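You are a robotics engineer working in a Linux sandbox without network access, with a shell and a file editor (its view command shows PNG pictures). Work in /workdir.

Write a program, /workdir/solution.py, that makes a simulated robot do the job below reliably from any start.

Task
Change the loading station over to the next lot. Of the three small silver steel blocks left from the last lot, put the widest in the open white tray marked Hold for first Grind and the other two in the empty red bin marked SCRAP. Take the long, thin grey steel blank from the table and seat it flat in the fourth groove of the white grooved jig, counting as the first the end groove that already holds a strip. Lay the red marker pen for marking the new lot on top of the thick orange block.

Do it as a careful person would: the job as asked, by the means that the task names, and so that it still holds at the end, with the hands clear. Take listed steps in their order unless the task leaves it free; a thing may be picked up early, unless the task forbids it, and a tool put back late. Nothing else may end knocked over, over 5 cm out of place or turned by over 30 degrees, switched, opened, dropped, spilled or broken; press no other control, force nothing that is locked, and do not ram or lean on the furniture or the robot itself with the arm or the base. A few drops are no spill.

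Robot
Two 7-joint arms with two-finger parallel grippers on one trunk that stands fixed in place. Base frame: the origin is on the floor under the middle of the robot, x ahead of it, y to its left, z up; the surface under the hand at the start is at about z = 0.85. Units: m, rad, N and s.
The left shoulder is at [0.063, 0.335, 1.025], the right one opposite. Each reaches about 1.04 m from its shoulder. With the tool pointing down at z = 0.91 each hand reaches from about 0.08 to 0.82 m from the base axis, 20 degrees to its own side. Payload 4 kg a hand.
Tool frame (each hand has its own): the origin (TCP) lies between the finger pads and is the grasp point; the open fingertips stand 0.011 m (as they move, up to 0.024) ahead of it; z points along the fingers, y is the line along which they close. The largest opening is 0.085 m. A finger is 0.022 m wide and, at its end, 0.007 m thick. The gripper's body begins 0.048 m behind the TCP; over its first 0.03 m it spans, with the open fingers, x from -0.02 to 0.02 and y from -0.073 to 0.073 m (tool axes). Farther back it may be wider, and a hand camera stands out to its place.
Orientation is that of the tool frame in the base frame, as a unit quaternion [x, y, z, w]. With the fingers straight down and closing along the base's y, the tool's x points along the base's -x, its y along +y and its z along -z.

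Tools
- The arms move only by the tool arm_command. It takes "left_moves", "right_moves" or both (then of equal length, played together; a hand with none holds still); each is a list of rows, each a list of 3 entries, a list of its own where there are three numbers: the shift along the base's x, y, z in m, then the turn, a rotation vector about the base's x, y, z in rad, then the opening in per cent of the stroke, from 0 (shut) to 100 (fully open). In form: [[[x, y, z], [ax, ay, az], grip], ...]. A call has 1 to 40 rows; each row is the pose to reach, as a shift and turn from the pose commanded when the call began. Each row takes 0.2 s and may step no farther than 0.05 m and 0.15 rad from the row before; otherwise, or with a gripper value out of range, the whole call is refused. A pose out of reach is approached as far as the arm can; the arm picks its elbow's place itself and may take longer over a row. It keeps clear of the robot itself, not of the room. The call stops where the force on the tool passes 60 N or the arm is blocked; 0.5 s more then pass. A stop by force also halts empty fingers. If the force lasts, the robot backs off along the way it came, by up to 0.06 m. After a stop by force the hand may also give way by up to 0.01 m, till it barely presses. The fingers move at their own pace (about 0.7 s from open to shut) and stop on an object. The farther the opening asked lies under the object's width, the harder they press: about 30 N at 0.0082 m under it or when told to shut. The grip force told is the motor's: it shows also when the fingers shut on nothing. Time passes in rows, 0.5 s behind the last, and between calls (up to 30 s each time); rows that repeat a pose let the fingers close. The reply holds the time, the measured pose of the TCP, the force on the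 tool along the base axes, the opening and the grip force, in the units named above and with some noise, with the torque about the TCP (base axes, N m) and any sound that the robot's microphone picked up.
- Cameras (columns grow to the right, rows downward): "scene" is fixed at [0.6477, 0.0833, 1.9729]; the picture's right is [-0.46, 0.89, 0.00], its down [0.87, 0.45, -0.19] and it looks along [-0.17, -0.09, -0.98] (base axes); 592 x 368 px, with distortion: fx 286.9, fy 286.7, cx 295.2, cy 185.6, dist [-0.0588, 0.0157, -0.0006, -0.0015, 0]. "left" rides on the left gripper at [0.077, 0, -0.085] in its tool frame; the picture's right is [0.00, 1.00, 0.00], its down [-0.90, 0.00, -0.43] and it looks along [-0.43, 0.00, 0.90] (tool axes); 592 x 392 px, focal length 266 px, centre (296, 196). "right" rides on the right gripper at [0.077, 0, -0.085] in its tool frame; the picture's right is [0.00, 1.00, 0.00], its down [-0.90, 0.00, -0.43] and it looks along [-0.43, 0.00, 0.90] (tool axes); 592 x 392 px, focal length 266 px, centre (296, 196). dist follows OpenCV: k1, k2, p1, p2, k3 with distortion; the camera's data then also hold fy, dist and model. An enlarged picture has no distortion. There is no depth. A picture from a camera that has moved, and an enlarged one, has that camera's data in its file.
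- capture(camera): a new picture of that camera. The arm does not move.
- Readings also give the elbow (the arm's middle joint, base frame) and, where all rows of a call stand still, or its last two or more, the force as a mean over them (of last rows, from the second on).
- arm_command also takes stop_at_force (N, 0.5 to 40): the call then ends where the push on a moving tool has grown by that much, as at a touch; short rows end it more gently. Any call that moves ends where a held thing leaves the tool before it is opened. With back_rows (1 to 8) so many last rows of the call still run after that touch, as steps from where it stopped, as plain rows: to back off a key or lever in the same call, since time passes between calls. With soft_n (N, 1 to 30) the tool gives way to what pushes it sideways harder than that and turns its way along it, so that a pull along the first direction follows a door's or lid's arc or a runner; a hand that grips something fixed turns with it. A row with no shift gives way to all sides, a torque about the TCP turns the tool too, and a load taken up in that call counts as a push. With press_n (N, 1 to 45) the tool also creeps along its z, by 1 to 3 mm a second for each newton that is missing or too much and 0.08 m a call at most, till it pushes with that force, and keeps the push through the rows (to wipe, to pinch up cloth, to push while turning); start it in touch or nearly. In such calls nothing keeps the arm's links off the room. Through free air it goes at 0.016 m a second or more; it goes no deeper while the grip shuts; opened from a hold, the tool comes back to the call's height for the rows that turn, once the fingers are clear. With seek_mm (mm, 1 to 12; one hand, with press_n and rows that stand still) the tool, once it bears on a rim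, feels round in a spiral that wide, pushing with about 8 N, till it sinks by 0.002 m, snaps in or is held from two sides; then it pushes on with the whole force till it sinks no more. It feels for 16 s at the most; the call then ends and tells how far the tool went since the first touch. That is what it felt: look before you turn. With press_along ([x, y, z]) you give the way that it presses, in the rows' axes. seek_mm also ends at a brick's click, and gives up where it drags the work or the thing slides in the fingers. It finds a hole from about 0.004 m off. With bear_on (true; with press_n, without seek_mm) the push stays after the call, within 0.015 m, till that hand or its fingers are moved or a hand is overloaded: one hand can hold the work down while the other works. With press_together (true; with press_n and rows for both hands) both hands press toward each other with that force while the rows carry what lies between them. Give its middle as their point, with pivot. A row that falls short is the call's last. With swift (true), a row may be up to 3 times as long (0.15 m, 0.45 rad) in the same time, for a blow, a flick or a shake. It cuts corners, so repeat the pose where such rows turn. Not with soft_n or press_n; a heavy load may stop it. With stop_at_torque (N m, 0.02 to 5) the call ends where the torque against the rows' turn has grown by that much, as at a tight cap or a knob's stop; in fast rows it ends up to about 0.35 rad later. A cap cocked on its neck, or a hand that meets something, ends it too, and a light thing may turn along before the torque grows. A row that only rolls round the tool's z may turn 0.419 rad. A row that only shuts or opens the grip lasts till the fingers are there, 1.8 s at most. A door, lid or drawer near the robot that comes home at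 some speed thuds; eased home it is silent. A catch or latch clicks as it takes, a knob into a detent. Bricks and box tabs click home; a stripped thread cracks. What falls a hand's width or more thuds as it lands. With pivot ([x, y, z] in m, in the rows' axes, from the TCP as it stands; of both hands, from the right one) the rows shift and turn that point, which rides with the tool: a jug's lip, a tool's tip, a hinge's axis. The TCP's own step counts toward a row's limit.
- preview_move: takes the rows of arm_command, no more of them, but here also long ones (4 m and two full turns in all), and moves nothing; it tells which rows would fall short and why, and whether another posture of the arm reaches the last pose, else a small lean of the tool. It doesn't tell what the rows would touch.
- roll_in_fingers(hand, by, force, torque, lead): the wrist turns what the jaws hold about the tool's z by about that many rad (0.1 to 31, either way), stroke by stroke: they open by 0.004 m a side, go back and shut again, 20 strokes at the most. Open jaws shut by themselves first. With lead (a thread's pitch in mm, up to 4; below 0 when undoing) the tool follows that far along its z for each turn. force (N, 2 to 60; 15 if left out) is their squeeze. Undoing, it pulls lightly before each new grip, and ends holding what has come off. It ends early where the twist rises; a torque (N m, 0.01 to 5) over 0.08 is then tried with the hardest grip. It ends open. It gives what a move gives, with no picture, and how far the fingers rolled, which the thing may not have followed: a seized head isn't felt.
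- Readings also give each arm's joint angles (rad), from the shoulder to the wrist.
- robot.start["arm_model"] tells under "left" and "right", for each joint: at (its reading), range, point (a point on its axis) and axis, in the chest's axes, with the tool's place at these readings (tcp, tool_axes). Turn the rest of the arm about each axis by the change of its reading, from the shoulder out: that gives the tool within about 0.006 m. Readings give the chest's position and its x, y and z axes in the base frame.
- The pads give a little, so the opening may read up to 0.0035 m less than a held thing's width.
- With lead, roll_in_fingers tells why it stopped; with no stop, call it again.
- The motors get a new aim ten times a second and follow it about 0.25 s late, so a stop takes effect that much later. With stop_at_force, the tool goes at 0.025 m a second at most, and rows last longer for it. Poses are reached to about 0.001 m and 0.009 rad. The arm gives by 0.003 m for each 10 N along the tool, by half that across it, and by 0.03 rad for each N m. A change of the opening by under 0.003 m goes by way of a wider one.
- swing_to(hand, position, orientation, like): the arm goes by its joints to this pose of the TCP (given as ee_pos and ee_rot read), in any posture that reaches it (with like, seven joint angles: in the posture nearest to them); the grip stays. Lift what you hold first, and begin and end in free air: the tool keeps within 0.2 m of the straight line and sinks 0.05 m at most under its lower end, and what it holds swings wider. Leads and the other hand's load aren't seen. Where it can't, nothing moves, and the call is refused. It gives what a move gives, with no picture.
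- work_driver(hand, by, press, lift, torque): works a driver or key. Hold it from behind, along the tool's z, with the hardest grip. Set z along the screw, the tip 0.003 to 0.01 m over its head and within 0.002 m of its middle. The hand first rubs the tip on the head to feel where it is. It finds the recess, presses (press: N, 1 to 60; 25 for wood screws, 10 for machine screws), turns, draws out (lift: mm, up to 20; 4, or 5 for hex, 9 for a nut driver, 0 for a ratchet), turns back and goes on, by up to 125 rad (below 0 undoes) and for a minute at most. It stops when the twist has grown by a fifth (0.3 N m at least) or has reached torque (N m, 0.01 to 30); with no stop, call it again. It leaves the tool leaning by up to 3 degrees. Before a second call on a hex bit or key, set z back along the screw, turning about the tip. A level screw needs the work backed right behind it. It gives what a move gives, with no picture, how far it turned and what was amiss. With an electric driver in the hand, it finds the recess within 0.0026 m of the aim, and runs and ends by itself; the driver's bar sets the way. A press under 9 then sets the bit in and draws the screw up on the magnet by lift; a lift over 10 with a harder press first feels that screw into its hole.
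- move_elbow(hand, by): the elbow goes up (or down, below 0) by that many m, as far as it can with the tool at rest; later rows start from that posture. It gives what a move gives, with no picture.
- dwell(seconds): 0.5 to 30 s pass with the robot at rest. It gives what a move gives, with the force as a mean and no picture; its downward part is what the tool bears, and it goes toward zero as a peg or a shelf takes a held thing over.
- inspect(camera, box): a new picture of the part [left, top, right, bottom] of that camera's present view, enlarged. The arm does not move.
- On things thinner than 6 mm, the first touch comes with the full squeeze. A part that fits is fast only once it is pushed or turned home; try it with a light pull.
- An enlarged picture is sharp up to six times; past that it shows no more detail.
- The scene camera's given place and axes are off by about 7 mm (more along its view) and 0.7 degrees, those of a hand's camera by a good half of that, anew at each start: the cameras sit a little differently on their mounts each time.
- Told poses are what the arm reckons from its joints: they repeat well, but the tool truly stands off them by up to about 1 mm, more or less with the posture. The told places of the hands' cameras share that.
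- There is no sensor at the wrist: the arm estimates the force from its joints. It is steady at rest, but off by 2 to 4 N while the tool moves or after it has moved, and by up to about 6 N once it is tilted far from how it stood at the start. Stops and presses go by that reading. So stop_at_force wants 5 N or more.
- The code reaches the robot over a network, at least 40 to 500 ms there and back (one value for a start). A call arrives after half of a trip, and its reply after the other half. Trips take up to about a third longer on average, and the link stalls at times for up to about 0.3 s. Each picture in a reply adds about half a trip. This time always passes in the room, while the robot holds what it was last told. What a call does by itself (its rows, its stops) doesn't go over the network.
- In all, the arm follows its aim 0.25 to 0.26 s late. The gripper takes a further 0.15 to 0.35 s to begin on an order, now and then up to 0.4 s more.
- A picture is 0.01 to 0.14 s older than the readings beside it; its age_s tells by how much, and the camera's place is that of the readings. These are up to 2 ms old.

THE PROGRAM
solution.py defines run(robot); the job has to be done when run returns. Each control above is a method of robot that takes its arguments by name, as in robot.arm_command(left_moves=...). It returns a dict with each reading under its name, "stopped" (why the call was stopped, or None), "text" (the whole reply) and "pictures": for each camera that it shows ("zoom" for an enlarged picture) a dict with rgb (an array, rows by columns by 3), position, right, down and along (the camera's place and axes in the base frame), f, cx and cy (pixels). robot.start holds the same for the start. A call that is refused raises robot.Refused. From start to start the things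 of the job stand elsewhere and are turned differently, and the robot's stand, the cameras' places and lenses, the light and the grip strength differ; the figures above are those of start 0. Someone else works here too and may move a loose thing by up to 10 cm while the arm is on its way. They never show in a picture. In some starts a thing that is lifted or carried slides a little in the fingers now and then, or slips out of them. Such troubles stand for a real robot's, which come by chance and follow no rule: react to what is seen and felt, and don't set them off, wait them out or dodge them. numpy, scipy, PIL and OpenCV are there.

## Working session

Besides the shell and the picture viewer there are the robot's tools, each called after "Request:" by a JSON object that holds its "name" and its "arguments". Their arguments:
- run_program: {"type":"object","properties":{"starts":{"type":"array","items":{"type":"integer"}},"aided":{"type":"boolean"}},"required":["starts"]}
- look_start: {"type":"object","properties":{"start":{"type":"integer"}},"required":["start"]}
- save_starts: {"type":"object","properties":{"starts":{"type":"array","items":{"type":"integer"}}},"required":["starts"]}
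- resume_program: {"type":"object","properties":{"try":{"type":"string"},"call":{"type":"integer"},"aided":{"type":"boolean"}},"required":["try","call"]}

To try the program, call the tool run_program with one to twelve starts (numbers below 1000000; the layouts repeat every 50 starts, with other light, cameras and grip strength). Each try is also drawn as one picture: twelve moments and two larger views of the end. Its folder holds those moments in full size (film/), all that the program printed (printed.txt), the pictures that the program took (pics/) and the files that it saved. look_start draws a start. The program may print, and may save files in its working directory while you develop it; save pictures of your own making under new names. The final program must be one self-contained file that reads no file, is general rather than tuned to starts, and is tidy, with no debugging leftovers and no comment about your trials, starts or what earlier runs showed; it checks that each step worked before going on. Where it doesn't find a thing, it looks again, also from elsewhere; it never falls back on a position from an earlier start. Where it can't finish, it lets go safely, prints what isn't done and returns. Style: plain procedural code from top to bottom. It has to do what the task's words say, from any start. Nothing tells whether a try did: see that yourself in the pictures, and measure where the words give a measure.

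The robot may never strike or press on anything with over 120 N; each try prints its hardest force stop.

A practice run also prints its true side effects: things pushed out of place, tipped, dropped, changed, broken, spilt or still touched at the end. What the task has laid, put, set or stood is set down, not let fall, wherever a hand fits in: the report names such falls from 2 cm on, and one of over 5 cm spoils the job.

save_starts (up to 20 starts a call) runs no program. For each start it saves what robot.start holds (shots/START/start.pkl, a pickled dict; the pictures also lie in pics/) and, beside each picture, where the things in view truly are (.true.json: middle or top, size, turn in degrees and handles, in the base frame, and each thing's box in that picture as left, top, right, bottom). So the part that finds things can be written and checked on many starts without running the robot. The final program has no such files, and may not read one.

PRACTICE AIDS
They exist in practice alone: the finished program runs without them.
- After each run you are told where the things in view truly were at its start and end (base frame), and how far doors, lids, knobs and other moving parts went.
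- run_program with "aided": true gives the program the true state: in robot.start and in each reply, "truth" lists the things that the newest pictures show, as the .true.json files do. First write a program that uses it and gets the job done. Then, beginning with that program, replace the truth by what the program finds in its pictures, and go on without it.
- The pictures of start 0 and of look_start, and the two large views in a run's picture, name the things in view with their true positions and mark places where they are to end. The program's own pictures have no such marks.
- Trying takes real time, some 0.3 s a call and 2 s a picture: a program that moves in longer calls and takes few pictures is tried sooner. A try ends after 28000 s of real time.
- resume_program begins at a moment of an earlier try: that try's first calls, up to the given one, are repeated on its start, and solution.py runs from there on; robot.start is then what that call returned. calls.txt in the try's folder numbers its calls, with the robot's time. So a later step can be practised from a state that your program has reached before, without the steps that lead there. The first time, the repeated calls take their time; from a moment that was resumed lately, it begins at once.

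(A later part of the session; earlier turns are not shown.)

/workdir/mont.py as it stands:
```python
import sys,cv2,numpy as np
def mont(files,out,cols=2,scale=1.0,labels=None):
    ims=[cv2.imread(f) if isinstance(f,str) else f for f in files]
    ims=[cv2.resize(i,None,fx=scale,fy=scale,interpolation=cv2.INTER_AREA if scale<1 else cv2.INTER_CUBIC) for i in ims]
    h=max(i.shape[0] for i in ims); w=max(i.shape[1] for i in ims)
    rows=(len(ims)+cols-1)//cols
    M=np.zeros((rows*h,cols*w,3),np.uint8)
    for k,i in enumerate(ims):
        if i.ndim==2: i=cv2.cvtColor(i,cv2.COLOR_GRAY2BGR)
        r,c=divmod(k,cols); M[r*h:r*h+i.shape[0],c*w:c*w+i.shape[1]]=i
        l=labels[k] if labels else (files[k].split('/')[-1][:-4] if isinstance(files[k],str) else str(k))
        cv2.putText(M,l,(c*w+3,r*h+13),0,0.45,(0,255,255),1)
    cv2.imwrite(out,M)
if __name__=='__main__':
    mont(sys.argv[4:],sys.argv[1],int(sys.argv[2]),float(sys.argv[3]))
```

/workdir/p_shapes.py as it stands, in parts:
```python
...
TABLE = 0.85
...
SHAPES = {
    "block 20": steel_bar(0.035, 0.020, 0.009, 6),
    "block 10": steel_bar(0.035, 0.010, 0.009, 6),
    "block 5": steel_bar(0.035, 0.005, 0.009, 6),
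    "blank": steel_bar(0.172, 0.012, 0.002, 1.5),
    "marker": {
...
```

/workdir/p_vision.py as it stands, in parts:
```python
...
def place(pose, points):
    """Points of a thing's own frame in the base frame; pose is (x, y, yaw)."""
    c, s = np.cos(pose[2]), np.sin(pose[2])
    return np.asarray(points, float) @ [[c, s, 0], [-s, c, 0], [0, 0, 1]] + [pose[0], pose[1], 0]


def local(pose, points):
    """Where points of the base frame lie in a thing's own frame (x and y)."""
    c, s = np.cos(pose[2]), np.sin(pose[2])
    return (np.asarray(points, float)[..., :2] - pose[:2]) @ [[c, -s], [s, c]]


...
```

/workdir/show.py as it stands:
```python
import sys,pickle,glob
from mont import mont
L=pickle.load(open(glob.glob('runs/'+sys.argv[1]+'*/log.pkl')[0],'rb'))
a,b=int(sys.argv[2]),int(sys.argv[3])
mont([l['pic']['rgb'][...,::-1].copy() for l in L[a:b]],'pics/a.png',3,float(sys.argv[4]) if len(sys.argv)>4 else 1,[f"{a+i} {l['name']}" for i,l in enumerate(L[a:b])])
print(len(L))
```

```bash
cd /workdir && cat > p_arm.py <<'E'


# ---------------------------------------------------------------- the arms
# A stance is (x, y, z, yaw, lean) of the point between the fingertips. At yaw 0 the fingers close
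# along y and the camera is on the robot's side; a lean points the fingers away from the camera.

SIDE = {"right": -1, "left": 1}
TIP = 0.024             # from the TCP to the ends of the fingers
STROKE = 0.085


def tool_turn(stance):
    return Rotation.from_euler("ZY", [stance[3], np.pi - stance[4]])


def wrapped(angle, near, period=2 * np.pi):
    return near + (angle - near + period / 2) % period - period / 2


def note_reply(cell, reply):
    """Keeps the latest readings, with each hand's stance and the gap between its fingers."""
    cell["reply"] = reply
    for hand in SIDE:
        axes = Rotation.from_quat(reply[hand + "_ee_rot"]).as_matrix()
        yaw = wrapped(np.arctan2(-axes[0, 1], axes[1, 1]), cell[hand]["stance"][3])
        lean = np.arcsin(axes[:2, 2] @ [np.cos(yaw), np.sin(yaw)])
        cell[hand]["stance"] = np.r_[reply[hand + "_ee_pos"] + TIP * axes[:, 2], yaw, lean]
        cell[hand]["gap"] = reply[hand + "_finger_gap"]


def play(cell, hand, stances, **options):
    """One call of the arm, with a row for each stance."""
    start = cell["reply"][hand + "_ee_pos"]
    back = Rotation.from_quat(cell["reply"][hand + "_ee_rot"]).inv()
    grip = float(np.clip(100 * cell[hand]["opening"] / STROKE, 0, 100))
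    rows = [[(stance[:3] - tool_turn(stance).apply([0, 0, TIP]) - start).tolist(),
             (tool_turn(stance) * back).as_rotvec().tolist(), grip] for stance in stances]
    reply = cell["robot"].arm_command(**{hand + "_moves": rows}, **options)
    cell[hand]["stance"][3] = (cell[hand]["stance"][3] + stances[-1][3]) / 2
    note_reply(cell, reply)
    return reply["stopped"]


def between(start, end, step):
    """Evenly spaced stances from just after the start to the end."""
    change = end - start
    count = int(max(np.linalg.norm(change[:3]) / step, abs(change[3:]).sum() / 0.13)) + 1
    return [start + change * (k + 1) / count for k in range(count)]


def move(cell, hand, *stances, step=0.04):
    """Moves through free air in straight lines, and checks that the hand arrives with its load."""
    corners = [cell[hand]["stance"]] + [np.array(stance, float) for stance in stances]
    path = [stance for start, end in zip(corners, corners[1:]) for stance in between(start, end, step)]
    for first in range(0, len(path), 40):
        stopped = play(cell, hand, path[first:first + 40])
        check_hold(cell, hand)
        miss = abs(cell[hand]["stance"] - path[:first + 40][-1])
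        if stopped or miss[:3].max() > 0.006 or miss[3:].max() > 0.05:
            raise RuntimeError(f"the {hand} hand did not get through ({stopped or 'out of reach'})")


def at_height(stance, z):
    return np.r_[stance[:2], z, stance[3:]]


def lower(cell, hand, stance, step=0.003):
    """Feels its way down to the stance. Tells whether it touched something on the way."""
    path = between(cell[hand]["stance"], stance, step)
    for first in range(0, len(path), 40):
        stopped = play(cell, hand, path[first:first + 40], stop_at_force=6)
        check_hold(cell, hand)
        if stopped:
            return True
    return False


def set_fingers(cell, hand, opening):
    cell[hand]["opening"] = opening
    grip = float(np.clip(100 * opening / STROKE, 0, 100))
    note_reply(cell, cell["robot"].arm_command(**{hand + "_moves": [[[0, 0, 0], [0, 0, 0], grip]] * 2}))


def check_hold(cell, hand):
    load = cell[hand]["load"]
    if load and cell[hand]["gap"] < load["gap"] / 2:
        cell[hand]["load"] = None
        cell["hints"][load["name"]] = cell[hand]["stance"][[0, 1, 3]]
        raise RuntimeError(f"the {load['name']} slipped out")


# ---------------------------------------------------------------- room for the hands

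# What is fixed round the jig, in its frame: x from and to, y from and to, height.
FURNITURE = [(0.16, 0.8, -0.33, -0.195, 0.19), (0.21, 0.8, 0.11, 0.285, 0.19), (0.21, 0.8, 0.59, 0.76, 0.19),
             (0.28, 0.8, -0.09, 0.0, 0.15), (0.08, 0.26, -0.9, -0.285, 0.09), (-0.15, 0.08, -0.7, -0.26, 0.012)]


def boxes(cell, leave_out=()):
    """All that stands on the table, as (pose, half length, half width, top)."""
    jig = cell["things"]["jig"]
    found = [(np.r_[place(jig, [(x0 + x1) / 2, (y0 + y1) / 2, 0])[:2], jig[2]], (x1 - x0) / 2, (y1 - y0) / 2,
              TABLE + height) for x0, x1, y0, y1, height in FURNITURE]
    for name, pose in cell["things"].items():
        length, width, height = SHAPES[name]["size"]
        parts = [(0, 0, length / 2, width / 2)]
        if name == "jig":
            parts = [(0, -0.0195, 0.099, 0.1525)]
        elif name in ("bin", "tray"):
            parts = [(0, side * (width / 2 - 0.003), length / 2, 0.003) for side in (-1, 1)]
            parts += [(side * (length / 2 - 0.003), 0, 0.003, width / 2) for side in (-1, 1)]
        if name not in leave_out:
            found += [(np.r_[place(pose, [x, y, 0])[:2], pose[2]], dx, dy, TABLE + height)
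                      for x, y, dx, dy in parts]
    return found


def hand_points(gap, load=None):
    """Points on the outside of a gripper and its load: x away from the camera, z up from the fingertips."""
    finger, knuckle = gap / 2 + 0.0075, 0.062 + 0.13 * gap
    slices = [(-0.011, 0.011, finger, 0), (-0.011, 0.011, finger, 0.034), (-0.02, 0.02, finger + 0.018, 0.044),
              (-0.02, 0.02, (finger + 0.018 + knuckle) / 2, 0.062), (-0.02, 0.02, knuckle, 0.085),
              (-0.095, -0.066, 0.016, 0.108), (-0.038, 0.038, 0.04, 0.125), (-0.07, 0.04, 0.046, 0.168)]
    if load:
        slices.append((-load["length"] / 2, load["length"] / 2, load["width"] / 2, 0))
    points = []
    for x0, x1, y, z in slices:
        for along in np.linspace(0, 1, int(max(x1 - x0, 2 * y) / 0.008) + 2):
            points += [(x0 + along * (x1 - x0), side, z) for side in (-y, y)]
            points += [(end, y * (2 * along - 1), z) for end in (x0, x1)]
    return np.array(points)


def clearance(stances, points, obstacles):
    """For each stance, the least distance from the gripper's points to the boxes."""
    stances = np.array(stances)
    turns = Rotation.from_euler("ZY", stances[:, 3:] * [1, -1]).as_matrix()
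    points = points @ turns.transpose(0, 2, 1) + stances[:, None, :3]
    least = np.full(len(stances), 1.0)
    for pose, length, width, top in obstacles:
        outside = np.dstack([abs(local(pose, points)) - [length, width], points[..., 2] - top])
        distance = np.linalg.norm(np.maximum(outside, 0), axis=2) + np.minimum(outside.max(2), 0)
        least = np.minimum(least, distance.min(1))
    return least


def within_reach(hand, stance):
    """The stance with its yaw in the wrist's range, or None if the arm cannot take it."""
    wrist = stance[:3] - tool_turn(stance).apply([0, 0, TIP + 0.31]) - [0.063, SIDE[hand] * 0.335, 1.025]
    middle = np.arctan2(wrist[1], wrist[0]) + SIDE[hand] * np.radians(177)
    yaw = wrapped(stance[3], middle)
    if 0.255 < np.linalg.norm(wrist) < 0.725 and abs(yaw - middle) < np.radians(176):
        return np.r_[stance[:3], yaw, stance[4]]
    return None


def best_stance(hand, options, points, obstacles, least, enough):
    """Of (stance, cost) options, the cheapest one in reach that leaves room; None if there is none."""
    options = [(within_reach(hand, np.array(stance)), cost) for stance, cost in options]
    options = [(stance, cost) for stance, cost in options if stance is not None]
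    if not options:
        return None
    room = clearance([stance for stance, _ in options], points, obstacles)
    costs = [cost + 0.0003 * abs(stance[3]) for stance, cost in options] - np.minimum(room, enough)
    return options[np.argmin(costs + (room < least))][0] if room.max() >= least else None


def travel(cell, hand, stance):
    """Goes up, across at the lowest height that clears everything, and down to the stance."""
    start, obstacles = cell[hand]["stance"], boxes(cell)
    points = hand_points(max(cell[hand]["gap"], cell[hand]["opening"]), cell[hand]["load"])
    for z in np.arange(TABLE + 0.035, TABLE + 0.23, 0.015):
        leave, arrive = at_height(start, max(start[2], z)), at_height(stance, max(stance[2], z))
        if clearance([leave] + between(leave, arrive, 0.015), points, obstacles).min() > 0.022:
            break
    move(cell, hand, leave, arrive, stance)


def park(cell, hand):
    stance = np.array([0.27, SIDE[hand] * 0.45, 1.09, SIDE[hand] * 0.6, 0])
    if abs(cell[hand]["stance"] - stance).max() > 0.02:
        travel(cell, hand, stance)
E
cat > t_mech.py <<'E'


import pickle
NAME={'gauge block20':'block 20','gauge block10':'block 10','gauge block5':'block 5','steel blank':'blank','marker pen':'marker','stop block':'orange block','scrap bin':'bin','parts tray':'tray','fourth jig groove':'jig'}
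LOG=[]; OUT=open('say.txt','w')
def say(*a): print(*a,file=OUT,flush=True)
def truths(r):
    T={}
    for t in r['truth']:
        n=t['name']
        if n=='gauge block': n+=str(int(round(sorted(t['size'])[0]*1000)) if sorted(t['size'])[0]<0.008 else int(round(sorted(t['size'])[1]*1000)))
        if n in NAME: T[NAME[n]]=np.r_[t.get('centre',t.get('top'))[:2],np.radians(t['yaw']+(90 if NAME[n] in('bin','jig','orange block') else 0))]
    return T
class Spy:
    def __init__(s,r): s.r=r; s.start=r.start
    def arm_command(s,**k):
        r=s.r.arm_command(**k); h='left' if 'left_moves' in k else 'right'
        say(r['clock'],h,len(k[h+'_moves']),'rows g',round(k[h+'_moves'][-1][2]),'->',r[h+'_ee_pos'],'F',r[h+'_contact_force'],'gap',r[h+'_finger_gap'],r[h+'_gripper_force'],r['stopped'] or '', [l for l in r['text'].split('\n') if not l.startswith(('left','right','chest','clock'))] or '')
        return r
def shot(cell,hand,name,box=None):
    R=cell['robot'].r
    r=R.capture(camera=hand) if box is None else R.inspect(camera=hand,box=box)
    LOG.append(dict(name=name,cam=hand,pic=r['pictures'][hand if box is None else 'zoom'],truth=r['truth'],stance=cell[hand]['stance'].copy()))
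    T=truths(r)
    for n,p in T.items():
        if n in cell['things'] and np.linalg.norm(p[:2]-cell['things'][n][:2])>0.004: say('   MOVED',n,cell['things'][n].round(3),p.round(3))
        if n not in cell['done'] and not (cell[hand]['load'] and cell[hand]['load']['name']==n): cell['things'][n]=p
    return r
def pick(cell,hand,n):
    L,W,H=SHAPES[n]['size']
    for k in range(3):
        p=cell['things'][n]; opening=W+0.016
        opts=[((p[0],p[1],TABLE+0.002,p[2]+f,0),0) for f in (0,np.pi)]
        st=best_stance(hand,opts,hand_points(opening),boxes(cell,[n]),0.001,0.015)
        if st is None: raise RuntimeError('no grasp '+n)
        cell[hand]['opening']=STROKE
        travel(cell,hand,at_height(st,TABLE+0.105)); shot(cell,hand,'close '+n,[118,36,474,272])
        if np.linalg.norm(cell['things'][n][:2]-p[:2])<0.003: break
    cell[hand]['opening']=opening
    move(cell,hand,at_height(st,TABLE+0.03),at_height(st,TABLE+0.03),at_height(st,TABLE+0.03))
    t=lower(cell,hand,at_height(st,TABLE-0.003 if n=='blank' else TABLE+0.002),0.002)
    say('  touched',t,cell[hand]['stance'].round(4))
    set_fingers(cell,hand,0)
    if cell[hand]['gap']<W-0.004: raise RuntimeError('missed '+n)
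    cell[hand]['load']=dict(name=n,gap=cell[hand]['gap'],length=L,width=W); del cell['things'][n]
    move(cell,hand,at_height(st,TABLE+0.035),step=0.012)
    shot(cell,hand,'held '+n)
def put(cell,hand,n,target):
    load=cell[hand]['load']; W=load['width']
    for k in range(2):
        p=cell['things'][target]
        if target in('bin','tray'):
            opts=[((*place(p,[x,y,0])[:2],TABLE+0.004,p[2]+f,l),0.05*abs(l)+0.03*np.hypot(x-(0.03 if n=='block 5' else -0.03 if n=='block 10' else 0),y)) for x in np.arange(-0.06,0.061,0.015) for y in ((0,) if target=='bin' else (-0.04,-0.02,0,0.02,0.04)) for f in np.arange(4)*np.pi/2 for l in (0,0.1,0.2,-0.1,-0.2)]
            z=TABLE+0.0025
        elif target=='jig': opts=[((p[0],p[1],0.91,p[2]+f,0),0) for f in (0,np.pi)]; z=0.9
        else: opts=[((*place(p,[0,0.013,0])[:2],0.902,p[2]+f,0),0) for f in (0,np.pi)]; z=0.9
        st=best_stance(hand,opts,hand_points(W+0.01,load),boxes(cell,[] if target in('bin','tray') else [target]),0.003,0.02)
        if st is None: raise RuntimeError('no place '+n)
        say('  place',n,st.round(3))
        travel(cell,hand,at_height(st,TABLE+SHAPES[target]['size'][2]+0.03)); shot(cell,hand,'over '+target)
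        if np.linalg.norm(cell['things'][target][:2]-p[:2])<0.003: break
    move(cell,hand,at_height(st,z+0.02),step=0.015)
    t=lower(cell,hand,at_height(st,z-0.004),0.002)
    say('  touched',t,cell[hand]['stance'].round(4))
    if target=='jig': shot(cell,hand,'down')
    cell[hand]['load']=None; cell['done'].add(n)
    set_fingers(cell,hand,W+0.008)
    move(cell,hand,at_height(st,z+0.03),step=0.01)
    cell[hand]['opening']=W+0.008
    move(cell,hand,at_height(st,max(z+0.1,0.985)))
    set_fingers(cell,hand,STROKE); shot(cell,hand,'after '+n)
def run(robot):
    cell=dict(robot=Spy(robot),things=truths(robot.start),hints={},done=set())
    for h in SIDE: cell[h]=dict(stance=np.zeros(5),opening=STROKE,load=None)
    note_reply(cell,robot.start)
    LOG.extend(dict(name='start',cam=c,pic=p,truth=robot.start['truth']) for c,p in robot.start['pictures'].items())
    try:
        for h in SIDE: park(cell,h)
        for n,target,hand in (('block 20','tray','left'),('block 10','bin','right'),('block 5','bin','right'),('blank','jig','right'),('marker','orange block','left')):
            park(cell,'left' if hand=='right' else 'right')
            for a in range(3):
                try:
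                    say('==',n)
                    if a:
                        s=cell[hand]['stance']; cell[hand]['opening']=STROKE if not cell[hand]['load'] else 0
                        move(cell,hand,at_height(s,max(s[2],1.02))); shot(cell,hand,'again '+n)
                        if n not in cell['things'] and not cell[hand]['load']:
                            r=robot.capture(camera='scene'); cell['things'][n]=truths(r)[n]
                    if not cell[hand]['load']: pick(cell,hand,n)
                    put(cell,hand,n,target); break
                except RuntimeError as e: say('  TROUBLE',e); print(n,e)
        for h in SIDE: park(cell,h)
    finally: pickle.dump(LOG,open('log.pkl','wb'))
E
cat p_shapes.py p_vision.py p_arm.py t_mech.py > solution.py; python -c "import solution"
```

```text
(no output)
```

Request:
{"name": "run_program", "arguments": {"starts": [0,1,3], "aided": true}}

```text
start 0: the program crashed; ended at 122 s after 66 calls; force stops 0; side effects: gauge block is still touched; picture: runs/009_start0/film.png
truly, at the start (base frame, m): gauge block middle [0.344, -0.169, 0.854], turned 114.0 degrees; scrap bin middle [0.71, -0.211, 0.907], turned 0.0 degrees; gauge block middle [0.337, -0.288, 0.854], turned 126.0 degrees; gauge block middle [0.579, 0.214, 0.854], turned -21.0 degrees; parts tray middle [0.774, 0.287, 0.876], turned -179.0 degrees; steel blank middle [0.333, -0.003, 0.851], turned -76.0 degrees; fourth jig groove top [0.536, -0.136, 0.9], turned -90.0 degrees; marker pen middle [0.51, 0.174, 0.859], turned -73.0 degrees; stop block middle [0.559, 0.041, 0.875], turned -90.0 degrees; loading jig middle [0.536, -0.156, 0.878], turned -90.0 degrees; ground strip middle [0.536, -0.03, 0.902], turned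 0.0 degrees
truly, at the end (base frame, m): scrap bin middle [0.71, -0.211, 0.907], turned 0.0 degrees; gauge block middle [0.711, -0.242, 0.858], turned 180.0 degrees; gauge block middle [0.271, 0.45, 1.092], turned -146.0 degrees; parts tray middle [0.774, 0.287, 0.876], turned -179.0 degrees; steel blank middle [0.336, -0.003, 0.851], turned -76.0 degrees; fourth jig groove top [0.536, -0.136, 0.9], turned -90.0 degrees; marker pen middle [0.51, 0.174, 0.859], turned -73.0 degrees; stop block middle [0.559, 0.041, 0.875], turned -90.0 degrees; ground strip middle [0.536, -0.03, 0.902], turned 0.0 degrees; loading jig middle [0.536, -0.156, 0.878], turned -90.0 degrees; microfibre cloth middle [0.491, 0.619, 0.853], its own corners [[0.317, 0.78, 0.853], [0.332, 0.456, 0.854], [0.655, 0.465, 0.853], [0.64, 0.788, 0.855]], 100% lying open
truly, parts that move: line two start button slides from 0 (shut) to 4 (open) mm: -0 at the start, -0 to -0 on the way, -0 at the end; line two direction switch turns from -45 (shut) to 45 (open) degrees: 0 at the start, 0 to 0 on the way, 0 at the end
block 20 no place block 20
block 20 the left hand did not get through (out of reach)
block 20 the left hand did not get through (out of reach)
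blank missed blank
blank missed blank
blank missed blank
Traceback (most recent call last):
  File "solution.py", line 490, in run
    park(cell,'left' if hand=='right' else 'right')
    ~~~~^^^^^^^^^^^^^^^^^^^^^^^^^^^^^^^^^^^^^^^^^^^
  File "solution.py", line 410, in park
    travel(cell, hand, stance)
    ~~~~~~^^^^^^^^^^^^^^^^^^^^
  File "solution.py", line 404, in travel
    move(cell, hand, leave, arrive, stance)
    ~~~~^^^^^^^^^^^^^^^^^^^^^^^^^^^^^^^^^^^
  File "solution.py", line 288, in move
    raise RuntimeError(f"the {hand} hand did not get through ({stopped or 'out of reach'})")
RuntimeError: the right hand did not get through (stopped in row 2 (right hand): the held thing left the tool; the commanded pose is now the measured one)

start 1: the program crashed; ended at 32 s after 14 calls; force stops 0; side effects: gauge block on the floor; picture: runs/009_start1/film.png
truly, at the start (base frame, m): gauge block middle [0.36, -0.125, 0.854], turned 114.0 degrees; scrap bin middle [0.71, -0.261, 0.907], turned 0.0 degrees; gauge block middle [0.358, -0.223, 0.854], turned 162.0 degrees; gauge block middle [0.631, 0.137, 0.854], turned -138.0 degrees; parts tray middle [0.824, 0.232, 0.876], turned -90.0 degrees; steel blank middle [0.316, -0.072, 0.851], turned -91.0 degrees; fourth jig groove top [0.536, -0.186, 0.9], turned -90.0 degrees; marker pen middle [0.536, 0.163, 0.859], turned -32.0 degrees; stop block middle [0.559, -0.009, 0.875], turned -90.0 degrees; ground strip middle [0.536, -0.08, 0.902], turned 0.0 degrees; loading jig middle [0.536, -0.206, 0.878], turned -90.0 degrees; plastic guide middle [0.47, -0.493, 0.86], turned -91.0 degrees; plastic spacer middle [0.457, -0.511, 0.86], turned -91.0 degrees
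truly, at the end (base frame, m): gauge block middle [0.36, -0.125, 0.854], turned 114.0 degrees; scrap bin middle [0.71, -0.261, 0.907], turned 0.0 degrees; gauge block middle [0.358, -0.223, 0.854], turned 162.0 degrees; gauge block middle [0.099, 0.592, 0.005], turned -173.0 degrees; parts tray middle [0.824, 0.232, 0.876], turned -90.0 degrees; steel blank middle [0.316, -0.072, 0.851], turned -91.0 degrees; fourth jig groove top [0.536, -0.186, 0.9], turned -90.0 degrees; marker pen middle [0.536, 0.163, 0.859], turned -32.0 degrees; stop block middle [0.559, -0.009, 0.875], turned -90.0 degrees; plastic spacer middle [0.457, -0.511, 0.86], turned -91.0 degrees; plastic spacer middle [0.456, -0.534, 0.862], turned -95.0 degrees; plastic spacer middle [0.46, -0.519, 0.86], turned -91.0 degrees; plastic guide middle [0.47, -0.493, 0.86], turned -91.0 degrees; plastic spacer middle [0.457, -0.534, 0.86], turned -91.0 degrees; plastic spacer middle [0.468, -0.519, 0.862], turned -95.0 degrees; plastic spacer middle [0.465, -0.527, 0.86], turned -91.0 degrees
block 20 no place block 20
block 20 the left hand did not get through (out of reach)
block 20 the left hand did not get through (out of reach)
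Traceback (most recent call last):
  File "solution.py", line 490, in run
    park(cell,'left' if hand=='right' else 'right')
    ~~~~^^^^^^^^^^^^^^^^^^^^^^^^^^^^^^^^^^^^^^^^^^^
  File "solution.py", line 410, in park
    travel(cell, hand, stance)
    ~~~~~~^^^^^^^^^^^^^^^^^^^^
  File "solution.py", line 404, in travel
    move(cell, hand, leave, arrive, stance)
    ~~~~^^^^^^^^^^^^^^^^^^^^^^^^^^^^^^^^^^^
  File "solution.py", line 285, in move
    check_hold(cell, hand)
    ~~~~~~~~~~^^^^^^^^^^^^
  File "solution.py", line 317, in check_hold
    raise RuntimeError(f"the {load['name']} slipped out")
RuntimeError: the block 20 slipped out

start 3: the program crashed; ended at 72 s after 44 calls; force stops 0; side effects: gauge block is still touched; picture: runs/009_start3/film.png
truly, at the start (base frame, m): gauge block middle [0.255, -0.103, 0.854], turned -28.0 degrees; scrap bin middle [0.596, -0.134, 0.907], turned -18.0 degrees; gauge block middle [0.307, -0.279, 0.854], turned 8.0 degrees; gauge block middle [0.437, 0.211, 0.854], turned -152.0 degrees; parts tray middle [0.674, 0.332, 0.876], turned -90.0 degrees; steel blank middle [0.243, 0.082, 0.851], turned 92.0 degrees; fourth jig groove top [0.386, -0.086, 0.9], turned -90.0 degrees; marker pen middle [0.346, 0.219, 0.859], turned 69.0 degrees; stop block middle [0.409, 0.091, 0.875], turned -90.0 degrees; loading jig middle [0.386, -0.105, 0.878], turned -90.0 degrees; ground strip middle [0.386, 0.021, 0.902], turned 0.0 degrees; plastic guide middle [0.32, -0.393, 0.86], turned -91.0 degrees; plastic spacer middle [0.308, -0.411, 0.86], turned -91.0 degrees; line two start button middle [0.723, -0.132, 0.982], slid to -0.0 (shut 0.0, open 0.004); plastic spacer middle [0.318, -0.419, 0.862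], turned -94.0 degrees; plastic spacer middle [0.31, -0.419, 0.86], turned -91.0 degrees
truly, at the end (base frame, m): gauge block middle [0.255, -0.103, 0.854], turned -28.0 degrees; scrap bin middle [0.596, -0.134, 0.907], turned -18.0 degrees; gauge block middle [0.307, -0.279, 0.854], turned 8.0 degrees; gauge block middle [0.27, 0.45, 1.092], turned -146.0 degrees; parts tray middle [0.674, 0.332, 0.876], turned -90.0 degrees; steel blank middle [0.243, 0.082, 0.851], turned 92.0 degrees; fourth jig groove top [0.386, -0.086, 0.9], turned -90.0 degrees; marker pen middle [0.346, 0.219, 0.859], turned 69.0 degrees; stop block middle [0.409, 0.091, 0.875], turned -90.0 degrees; ground strip middle [0.386, 0.021, 0.902], turned 0.0 degrees; loading jig middle [0.386, -0.105, 0.878], turned -90.0 degrees; microfibre cloth middle [0.341, 0.669, 0.853], its own corners [[0.167, 0.83, 0.853], [0.182, 0.506, 0.854], [0.505, 0.515, 0.853], [0.49, 0.838, 0.855]], 100% lying open
truly, parts that move: line two start button slides from 0 (shut) to 4 (open) mm: -0 at the start, -0 to -0 on the way, -0 at the end
block 20 no place block 20
block 20 no place block 20
block 20 no place block 20
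block 10 no grasp block 10
block 10 no grasp block 10
block 10 no grasp block 10
block 5 no grasp block 5
block 5 no grasp block 5
block 5 no grasp block 5
blank missed blank
blank missed blank
blank missed blank
Traceback (most recent call last):
  File "solution.py", line 490, in run
    park(cell,'left' if hand=='right' else 'right')
    ~~~~^^^^^^^^^^^^^^^^^^^^^^^^^^^^^^^^^^^^^^^^^^^
  File "solution.py", line 410, in park
    travel(cell, hand, stance)
    ~~~~~~^^^^^^^^^^^^^^^^^^^^
  File "solution.py", line 404, in travel
    move(cell, hand, leave, arrive, stance)
    ~~~~^^^^^^^^^^^^^^^^^^^^^^^^^^^^^^^^^^^
  File "solution.py", line 288, in move
    raise RuntimeError(f"the {hand} hand did not get through ({stopped or 'out of reach'})")
RuntimeError: the right hand did not get through (stopped in row 3 (right hand): the held thing left the tool; the commanded pose is now the measured one)
```

```bash
cd /workdir && cut -c1-260 runs/009_start0/say.txt; echo; cut -c1-260 runs/009_start1/say.txt | tail -8
```

```text
2.8 right 10 rows g 100 -> [0.2692, -0.4504, 1.113] F [0.5, 0.0, 1.6] gap 0.0852 0.1  
5.4 left 10 rows g 100 -> [0.2694, 0.4506, 1.114] F [0.7, -1.5, 0.5] gap 0.0852 0.1  
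== block 20
9.9 left 19 rows g 100 -> [0.5794, 0.2136, 0.9782] F [0.7, -1.2, -0.7] gap 0.0852 0.0  
12.0 left 4 rows g 42 -> [0.5793, 0.2141, 0.9052] F [0.1, -0.3, 0.7] gap 0.0369 0.1  
15.6 left 15 rows g 42 -> [0.5791, 0.2138, 0.8749] F [-0.3, 0.3, 0.3] gap 0.0369 0.0  
  touched False [ 5.7910e-01  2.1370e-01  8.5090e-01  2.7754e+00 -7.0000e-04]
17.3 left 2 rows g 0 -> [0.5791, 0.2138, 0.8751] F [-0.1, -0.1, -0.1] gap 0.0201 29.7  
18.5 left 3 rows g 0 -> [0.5787, 0.2139, 0.9096] F [-0.9, -0.5, -2.3] gap 0.0201 29.9  
  place block 20 [0.759 0.287 0.854 0.017 0.   ]
24.8 left 25 rows g 0 -> [0.7549, 0.2867, 0.9552] F [0.3, -1.8, -0.3] gap 0.0201 29.8  
   MOVED tray [ 0.774  0.287 -3.124] [ 1.035  0.335 -1.571]
  TROUBLE no place block 20
== block 20
26.3 left 3 rows g 0 -> [0.7537, 0.2862, 0.9636] F [-0.2, -0.2, -0.7] gap 0.0201 29.3  
  TROUBLE the left hand did not get through (out of reach)
== block 20
27.4 left 3 rows g 0 -> [0.752, 0.2857, 0.9718] F [0.2, 0.0, -2.5] gap 0.0201 29.7  
  TROUBLE the left hand did not get through (out of reach)
31.9 left 16 rows g 0 -> [0.27, 0.4499, 1.1138] F [0.1, 0.0, 0.6] gap 0.0201 29.9  
== block 10
34.2 right 8 rows g 100 -> [0.3371, -0.2874, 0.9795] F [0.2, -0.2, 0.9] gap 0.0852 0.0  
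   MOVED tray [ 1.035  0.335 -1.571] [ 0.774  0.287 -3.124]
36.3 right 4 rows g 31 -> [0.3378, -0.2889, 0.9043] F [0.0, -0.7, 0.6] gap 0.0255 0.1  
40.0 right 15 rows g 31 -> [0.3365, -0.2878, 0.8753] F [0.0, -0.5, 1.4] gap 0.0255 0.0  
  touched False [ 0.3365 -0.2878  0.8513 -0.9425  0.0018]
41.4 right 2 rows g 0 -> [0.3364, -0.2878, 0.8755] F [0.2, 0.0, 1.2] gap 0.0099 29.5  
42.6 right 3 rows g 0 -> [0.3371, -0.2873, 0.9096] F [0.5, 0.3, -1.0] gap 0.0099 29.9  
  place block 10 [ 0.71  -0.241  0.854  0.     0.   ]
46.5 right 13 rows g 0 -> [0.7105, -0.2414, 1.0184] F [-0.2, -1.3, 0.3] gap 0.0099 29.8  
   MOVED tray [ 0.774  0.287 -3.124] [ 0.71  -0.531 -1.606]
49.2 right 9 rows g 0 -> [0.7099, -0.241, 0.8965] F [-0.4, 0.4, 0.0] gap 0.0099 29.6  
52.6 right 13 rows g 0 -> [0.7111, -0.241, 0.8811] F [-0.7, -0.2, 1.3] gap 0.0099 29.6 stopped in row 13 (right hand): the force on the tool changed by as much as was asked; the commanded pose now lies on the row's line, as far along as the tool got ["stopped 
  touched True [ 0.7114 -0.241   0.8571 -0.      0.012 ]
54.0 right 2 rows g 21 -> [0.7101, -0.2409, 0.8812] F [0.8, 0.0, 2.5] gap 0.018 0.1  
55.3 right 3 rows g 21 -> [0.7096, -0.2412, 0.9054] F [-0.7, -0.3, 0.5] gap 0.018 0.0  
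56.5 right 3 rows g 21 -> [0.7099, -0.2402, 1.0091] F [0.1, -1.1, 0.7] gap 0.018 0.0  
58.4 right 2 rows g 100 -> [0.7097, -0.2403, 1.0086] F [-1.2, -1.2, 0.7] gap 0.0852 0.0  
== block 5
61.9 right 12 rows g 100 -> [0.3441, -0.1692, 0.9795] F [0.2, 0.0, 0.9] gap 0.0852 0.0  
   MOVED tray [ 0.71  -0.531 -1.606] [ 0.774  0.287 -3.124]
63.6 right 4 rows g 25 -> [0.3442, -0.1693, 0.9041] F [-0.3, 0.0, 0.0] gap 0.0213 0.0  
67.2 right 15 rows g 25 -> [0.3444, -0.169, 0.8762] F [-0.1, -1.6, 1.2] gap 0.0213 0.1  
  touched False [ 3.4430e-01 -1.6900e-01  8.5220e-01 -1.1522e+00 -6.0000e-04]
68.8 right 2 rows g 0 -> [0.3445, -0.169, 0.8765] F [0.3, -0.8, 1.8] gap 0.0048 27.0  
70.0 right 3 rows g 0 -> [0.3436, -0.1695, 0.9087] F [-0.1, -0.3, -0.2] gap 0.0048 27.6  
  place block 5 [ 0.71  -0.181  0.854  0.     0.   ]
74.2 right 13 rows g 0 -> [0.7102, -0.1809, 1.0183] F [-1.2, -0.3, 0.1] gap 0.0048 27.7  
   MOVED tray [ 0.774  0.287 -3.124] [ 0.71  -0.531 -1.606]
76.9 right 9 rows g 0 -> [0.709, -0.1808, 0.8969] F [0.0, 0.6, 1.3] gap 0.0048 27.9  
79.9 right 13 rows g 0 -> [0.7112, -0.1805, 0.8816] F [-0.4, 1.1, 0.3] gap 0.0048 27.5 stopped in row 12 (right hand): the force on the tool changed by as much as was asked; the commanded pose now lies on the row's line, as far along as the tool got ["stopped 
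  touched True [ 0.7112 -0.1807  0.8576 -0.008   0.002 ]
81.3 right 2 rows g 15 -> [0.7101, -0.1809, 0.8818] F [0.7, 1.3, 0.6] gap 0.0129 0.0  
82.6 right 3 rows g 15 -> [0.7101, -0.1814, 0.9066] F [0.1, -0.3, -2.1] gap 0.0129 0.0  
83.9 right 3 rows g 15 -> [0.7105, -0.1803, 1.0088] F [-0.1, 0.4, -0.3] gap 0.0129 0.1  
86.3 right 2 rows g 100 -> [0.7105, -0.1802, 1.0087] F [-0.4, 0.6, 0.2] gap 0.0852 0.1  
== blank
90.2 right 13 rows g 100 -> [0.3322, -0.0032, 0.9793] F [-0.1, -0.9, 0.0] gap 0.0852 0.1  
   MOVED tray [ 0.71  -0.531 -1.606] [ 0.774  0.287 -3.124]
91.8 right 4 rows g 33 -> [0.3334, -0.003, 0.9039] F [0.7, -0.8, 0.6] gap 0.0285 0.0  
96.2 right 17 rows g 33 -> [0.333, -0.0034, 0.8736] F [-0.2, -0.8, 0.3] gap 0.0285 0.0 stopped in row 17 (right hand): the force on the tool changed by as much as was asked; the commanded pose now lies on the row's line, as far along as the tool got ["stopped 
  touched True [ 3.3290e-01 -3.4000e-03  8.4960e-01 -1.3242e+00 -3.0000e-04]
97.8 right 2 rows g 0 -> [0.3333, -0.0029, 0.8757] F [0.1, -0.5, 3.7] gap 0.0 19.9  
  TROUBLE missed blank
== blank
99.5 right 5 rows g 100 -> [0.3326, -0.0035, 1.0413] F [0.2, -0.2, -0.8] gap 0.0852 0.0  
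101.1 right 4 rows g 100 -> [0.3344, -0.0031, 0.979] F [0.4, -0.2, 0.0] gap 0.0852 0.1  
102.8 right 4 rows g 33 -> [0.3337, -0.0029, 0.9043] F [0.2, 0.6, 0.4] gap 0.0285 0.1  
106.8 right 17 rows g 33 -> [0.3344, -0.0026, 0.8736] F [-0.8, -1.2, 4.9] gap 0.0285 0.1  
  touched False [ 0.3343 -0.0026  0.8496 -1.3242 -0.0019]
108.4 right 2 rows g 0 -> [0.3349, -0.0019, 0.8758] F [0.0, 0.4, 9.7] gap 0.0 20.0  
  TROUBLE missed blank
== blank
110.6 right 5 rows g 100 -> [0.3342, -0.0027, 1.0396] F [0.6, -0.8, 0.0] gap 0.0852 0.0  
112.2 right 4 rows g 100 -> [0.3349, -0.0032, 0.9786] F [0.5, 0.0, -0.3] gap 0.0852 0.2  
114.3 right 4 rows g 33 -> [0.3354, -0.0031, 0.9045] F [-0.3, 0.7, 0.3] gap 0.0285 0.1  
118.8 right 17 rows g 33 -> [0.3354, -0.003, 0.8737] F [0.2, -0.6, 1.4] gap 0.0285 0.1 stopped in row 17 (right hand): the force on the tool changed by as much as was asked; the commanded pose now lies on the row's line, as far along as the tool got ["stopped 
  touched True [ 0.3355 -0.0032  0.8497 -1.3282  0.01  ]
120.6 right 2 rows g 0 -> [0.3355, -0.0024, 0.8757] F [-0.2, -1.3, 4.3] gap 0.0 19.9  
  TROUBLE missed blank
121.6 right 15 rows g 0 -> [0.335, -0.004, 0.8927] F [-0.1, -1.0, 2.7] gap 0.0 22.1 stopped in row 2 (right hand): the held thing left the tool; the commanded pose is now the measured one ['stopped in row 2 (right hand): the held thing left the tool; the comma

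  TROUBLE no place block 20
== block 20
24.8 left 3 rows g 0 -> [0.7798, 0.2321, 0.955] F [1.9, 1.8, 1.3] gap 0.0202 32.1  
  TROUBLE the left hand did not get through (out of reach)
== block 20
26.3 left 3 rows g 0 -> [0.7787, 0.2322, 0.9642] F [1.0, 0.6, 1.0] gap 0.0202 31.6  
  TROUBLE the left hand did not get through (out of reach)
31.4 left 17 rows g 0 -> [0.2692, 0.45, 1.114] F [2.0, 1.7, 0.5] gap 0.0 25.3 stopped in row 17 (left hand): the held thing left the tool; the commanded pose is now the measured one ['heard: thud', 'stopped in row 17 (left hand): the held thing left the tool; 
```

```bash
cd /workdir
python - <<'E'
s=open('/workdir/t_mech.py').read()
s=s.replace("        if n in NAME: T[NAME[n]]","        if n=='parts tray' and 'jig' in J and np.linalg.norm(np.array(t['centre'][:2])-J['jig']-[0.27,0.42])>0.16: continue\n        if n in NAME: T[NAME[n]]")
s=s.replace("def truths(r):\n    T={}\n","J={}\ndef truths(r):\n    T={}\n    for t in r['truth']:\n        if t['name']=='fourth jig groove': J['jig']=np.array(t['top'][:2])\n")
open('/workdir/t_mech.py','w').write(s)
E
cat > t_b.py <<'E'
def run(robot):
    cell=dict(robot=Spy(robot),things=truths(robot.start),hints={},done=set())
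    for h in SIDE: cell[h]=dict(stance=np.zeros(5),opening=STROKE,load=None)
    note_reply(cell,robot.start); hand='right'
    park(cell,'left')
    for opening,dz,close in ((0.02,0.0,0.008),(0.02,0.0006,0.008),(0.02,0.0,0.0),(0.02,0.0006,0.0),(0.028,0.0006,0.008),(0.02,0.0012,0.008),(0.02,-0.001,0.008)):
        p=cell['things']['blank']; st=within_reach(hand,np.r_[p[:2],TABLE,p[2],0]); cell[hand]['opening']=opening
        say('=====',opening,dz,close)
        travel(cell,hand,at_height(st,TABLE+0.02)); set_fingers(cell,hand,opening)
        play(cell,hand,between(cell[hand]['stance'],at_height(st,TABLE+0.004),0.005))
        play(cell,hand,between(cell[hand]['stance'],at_height(st,TABLE+dz),0.001))
        set_fingers(cell,hand,close)
        shot(cell,hand,f'{opening} {dz} {close}',[236,200,356,280])
        play(cell,hand,between(cell[hand]['stance'],at_height(st,TABLE+0.015),0.005))
        r=shot(cell,hand,'up',[236,200,356,280]); say('   ',[(t['centre'],t['yaw'],t['tilt']) for t in r['truth'] if t['name']=='steel blank'])
        play(cell,hand,between(cell[hand]['stance'],at_height(st,TABLE+0.002),0.005))
        set_fingers(cell,hand,0.02)
        play(cell,hand,between(cell[hand]['stance'],at_height(st,TABLE+0.03),0.015))
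        shot(cell,hand,'after')
    pickle.dump(LOG,open('log.pkl','wb'))
E
cat p_shapes.py p_vision.py p_arm.py t_mech.py t_b.py > solution.py; python -c "import solution"
```

```text
(no output)
```

Request:
{"name": "run_program", "arguments": {"starts": [0], "aided": true}}

```text
start 0: the program ran to its end; ended at 98 s after 85 calls; force stops 0; side effects: none; picture: runs/010_start0/film.png
truly, at the start (base frame, m): gauge block middle [0.344, -0.169, 0.854], turned 114.0 degrees; scrap bin middle [0.71, -0.211, 0.907], turned 0.0 degrees; gauge block middle [0.337, -0.288, 0.854], turned 126.0 degrees; gauge block middle [0.579, 0.214, 0.854], turned -21.0 degrees; parts tray middle [0.774, 0.287, 0.876], turned -179.0 degrees; steel blank middle [0.333, -0.003, 0.851], turned -76.0 degrees; fourth jig groove top [0.536, -0.136, 0.9], turned -90.0 degrees; marker pen middle [0.51, 0.174, 0.859], turned -73.0 degrees; stop block middle [0.559, 0.041, 0.875], turned -90.0 degrees; loading jig middle [0.536, -0.156, 0.878], turned -90.0 degrees; ground strip middle [0.536, -0.03, 0.902], turned 0.0 degrees
truly, at the end (base frame, m): gauge block middle [0.344, -0.169, 0.854], turned 114.0 degrees; scrap bin middle [0.71, -0.211, 0.907], turned 0.0 degrees; gauge block middle [0.337, -0.288, 0.854], turned 126.0 degrees; gauge block middle [0.579, 0.214, 0.854], turned -21.0 degrees; parts tray middle [0.774, 0.287, 0.876], turned -179.0 degrees; steel blank middle [0.314, -0.008, 0.851], turned -76.0 degrees; fourth jig groove top [0.536, -0.136, 0.9], turned -90.0 degrees; marker pen middle [0.51, 0.174, 0.859], turned -73.0 degrees; stop block middle [0.559, 0.041, 0.875], turned -90.0 degrees; ground strip middle [0.536,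 -0.03, 0.902], turned 0.0 degrees; loading jig middle [0.536, -0.156, 0.878], turned -90.0 degrees; microfibre cloth middle [0.491, 0.619, 0.853], its own corners [[0.317, 0.78, 0.853], [0.332, 0.456, 0.854], [0.655, 0.465, 0.853], [0.64, 0.788, 0.855]], 100% lying open
```

```bash
cd /workdir && cut -c1-150 runs/010_start0/say.txt | grep -v "g 24 -> .*0.9[0-9]*\]"; python show.py 010_start0 0 12 0.6
```

```text
2.6 left 10 rows g 100 -> [0.2693, 0.4506, 1.114] F [-0.6, -0.7, -1.5] gap 0.0852 0.0  
===== 0.02 0.0 0.008
6.7 right 13 rows g 24 -> [0.3331, -0.0029, 0.8934] F [-0.1, -0.4, 1.0] gap 0.0204 0.1  
7.7 right 2 rows g 24 -> [0.3334, -0.0034, 0.8942] F [-0.1, -0.4, 0.6] gap 0.0204 0.0  
9.1 right 4 rows g 24 -> [0.3327, -0.0025, 0.877] F [0.5, 0.0, -0.1] gap 0.0204 0.1  
10.6 right 4 rows g 24 -> [0.3327, -0.0029, 0.8747] F [0.1, -0.3, 0.6] gap 0.0204 0.0  
12.3 right 2 rows g 9 -> [0.334, -0.0027, 0.8758] F [-0.2, 0.1, 4.6] gap 0.0084 0.0  
13.8 right 3 rows g 9 -> [0.3321, -0.0033, 0.8878] F [-0.3, -0.7, -0.6] gap 0.0084 0.0  
    [([0.329, -0.005, 0.851], -76.0, 0)]
15.2 right 3 rows g 9 -> [0.3331, -0.0036, 0.8765] F [0.0, -0.5, 0.4] gap 0.0084 0.1  
16.7 right 2 rows g 24 -> [0.333, -0.0036, 0.8766] F [0.1, -0.6, 0.3] gap 0.0195 0.0  
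===== 0.02 0.0006 0.008
19.1 right 3 rows g 24 -> [0.3289, -0.0047, 0.8932] F [-0.3, -0.3, 0.7] gap 0.0195 0.0  
20.2 right 2 rows g 24 -> [0.3289, -0.0049, 0.8934] F [-0.6, -0.3, 0.5] gap 0.0195 0.1  
21.6 right 4 rows g 24 -> [0.3288, -0.0052, 0.8778] F [0.5, -0.4, 0.1] gap 0.0195 0.3  
23.0 right 4 rows g 24 -> [0.3291, -0.0052, 0.875] F [-0.5, 0.2, -0.3] gap 0.0195 0.1  
24.3 right 2 rows g 9 -> [0.3292, -0.0053, 0.8759] F [-0.7, 0.3, 2.0] gap 0.0072 0.1  
25.7 right 3 rows g 9 -> [0.3291, -0.0046, 0.8884] F [-0.5, -0.6, -0.3] gap 0.0072 0.1  
    [([0.329, -0.005, 0.851], -76.0, 0)]
27.2 right 3 rows g 9 -> [0.3288, -0.005, 0.8763] F [0.3, -1.2, 1.6] gap 0.0072 0.1  
28.4 right 2 rows g 24 -> [0.3286, -0.0047, 0.8751] F [1.1, -0.9, 0.5] gap 0.0201 0.1  
===== 0.02 0.0 0.0
30.9 right 3 rows g 24 -> [0.3293, -0.0053, 0.8939] F [-0.5, -0.1, -0.3] gap 0.0201 0.0  
31.9 right 2 rows g 24 -> [0.3289, -0.0054, 0.8936] F [-0.2, -0.2, -0.2] gap 0.0201 0.0  
33.3 right 4 rows g 24 -> [0.3288, -0.0045, 0.8784] F [-0.1, -0.6, 0.2] gap 0.0201 0.0  
35.0 right 5 rows g 24 -> [0.3289, -0.0049, 0.8743] F [-0.6, 0.1, 0.7] gap 0.0201 0.0  
36.6 right 2 rows g 0 -> [0.3291, -0.0047, 0.8757] F [-0.7, -1.3, 4.0] gap 0.0 19.7  
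38.0 right 3 rows g 0 -> [0.3285, -0.0049, 0.8791] F [-0.4, 0.0, 0.6] gap 0.0 23.7 stopped in row 3 (right hand): the held thing left the tool; the co
    [([0.33, -0.005, 0.851], -76.0, 0)]
39.0 right 1 rows g 0 -> [0.3289, -0.0048, 0.8759] F [-0.8, 0.2, 1.2] gap 0.0 23.4  
40.4 right 2 rows g 24 -> [0.329, -0.0049, 0.8762] F [-0.3, 0.0, 1.1] gap 0.0201 0.2  
   MOVED blank [ 0.33  -0.005 -1.326] [ 0.321 -0.007 -1.326]
===== 0.02 0.0006 0.0
42.9 right 3 rows g 24 -> [0.3222, -0.0076, 0.8939] F [1.0, 0.1, 1.2] gap 0.0201 0.1  
43.9 right 2 rows g 24 -> [0.3222, -0.0074, 0.8944] F [0.5, -0.1, 0.8] gap 0.0201 0.0  
45.4 right 4 rows g 24 -> [0.3207, -0.0068, 0.8773] F [-0.2, -0.3, 1.1] gap 0.0201 0.1  
46.6 right 3 rows g 24 -> [0.3208, -0.0072, 0.875] F [0.0, -1.1, 1.4] gap 0.0201 0.1  
48.2 right 2 rows g 0 -> [0.3208, -0.007, 0.8759] F [-0.7, -1.2, 3.7] gap 0.0 20.1  
49.5 right 3 rows g 0 -> [0.3207, -0.0075, 0.8794] F [-0.7, 0.3, 0.6] gap 0.0 24.0 stopped in row 3 (right hand): the held thing left the tool; the co
    [([0.321, -0.007, 0.851], -76.0, 0)]
50.6 right 1 rows g 0 -> [0.3217, -0.0065, 0.8757] F [-0.6, 0.4, 0.5] gap 0.0 19.8  
52.0 right 2 rows g 24 -> [0.3216, -0.0065, 0.876] F [0.2, -0.3, 0.1] gap 0.0201 0.1  
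   MOVED blank [ 0.321 -0.007 -1.326] [ 0.312 -0.009 -1.326]
===== 0.028 0.0006 0.008
54.5 right 3 rows g 33 -> [0.3118, -0.0084, 0.8936] F [0.0, 0.3, 0.2] gap 0.0279 0.1  
55.5 right 2 rows g 33 -> [0.312, -0.0085, 0.8937] F [-0.1, -0.4, 0.3] gap 0.0279 0.0  
57.0 right 4 rows g 33 -> [0.312, -0.01, 0.8779] F [-0.3, -1.4, 1.5] gap 0.0279 0.1  
58.4 right 4 rows g 33 -> [0.312, -0.008, 0.8748] F [0.0, -0.7, 0.4] gap 0.0279 0.0  
64.2 right 2 rows g 9 -> [0.312, -0.0078, 0.8759] F [-0.6, -0.6, 3.6] gap 0.0081 0.0  
65.7 right 3 rows g 9 -> [0.3121, -0.0094, 0.8879] F [1.0, -0.5, -0.9] gap 0.0081 0.0  
    [([0.313, -0.009, 0.851], -76.0, 0)]
67.1 right 3 rows g 9 -> [0.3123, -0.0092, 0.8761] F [-0.3, -0.6, 2.0] gap 0.0081 0.1  
68.5 right 2 rows g 24 -> [0.3123, -0.0092, 0.8761] F [0.0, -0.8, 1.1] gap 0.0201 0.1  
===== 0.02 0.0012 0.008
71.0 right 3 rows g 24 -> [0.3127, -0.0086, 0.8937] F [-0.5, -0.3, 0.4] gap 0.0201 0.0  
72.1 right 2 rows g 24 -> [0.3129, -0.0089, 0.8939] F [-0.1, 0.4, 0.2] gap 0.0201 0.0  
73.5 right 4 rows g 24 -> [0.3131, -0.0088, 0.8781] F [-0.2, 0.0, -0.5] gap 0.0201 0.0  
74.7 right 3 rows g 24 -> [0.3131, -0.0084, 0.8747] F [-0.5, -0.1, 0.1] gap 0.0201 0.2  
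80.6 right 2 rows g 9 -> [0.3133, -0.0084, 0.876] F [0.2, 0.0, 3.1] gap 0.0075 0.1  
82.0 right 3 rows g 9 -> [0.3133, -0.0098, 0.8879] F [-0.4, -0.7, 0.6] gap 0.0081 0.1  
    [([0.314, -0.009, 0.851], -76.0, 0)]
83.5 right 3 rows g 9 -> [0.3127, -0.0087, 0.8761] F [-0.3, 0.0, 0.4] gap 0.0081 0.0  
84.9 right 2 rows g 24 -> [0.3127, -0.0088, 0.8761] F [-0.4, 0.4, 0.2] gap 0.0201 0.1  
===== 0.02 -0.001 0.008
87.4 right 3 rows g 24 -> [0.3146, -0.0089, 0.8943] F [-0.3, -0.1, 0.1] gap 0.0201 0.0  
88.4 right 2 rows g 24 -> [0.3145, -0.009, 0.8942] F [-0.4, -0.4, 0.2] gap 0.0201 0.0  
91.5 right 5 rows g 24 -> [0.3141, -0.009, 0.8739] F [0.6, -0.5, 1.9] gap 0.0201 0.1  
92.9 right 2 rows g 9 -> [0.3138, -0.0086, 0.8759] F [-0.3, -0.9, 6.7] gap 0.0084 0.6  
94.3 right 3 rows g 9 -> [0.3146, -0.0092, 0.8867] F [-0.4, 0.0, -0.6] gap 0.0081 0.0  
    [([0.314, -0.008, 0.851], -76.0, 0)]
95.8 right 3 rows g 9 -> [0.3142, -0.0092, 0.8762] F [-0.8, -0.6, -0.1] gap 0.0081 0.1  
97.0 right 2 rows g 24 -> [0.3142, -0.0092, 0.8762] F [-0.6, -0.5, -0.1] gap 0.0201 0.0  
21
```

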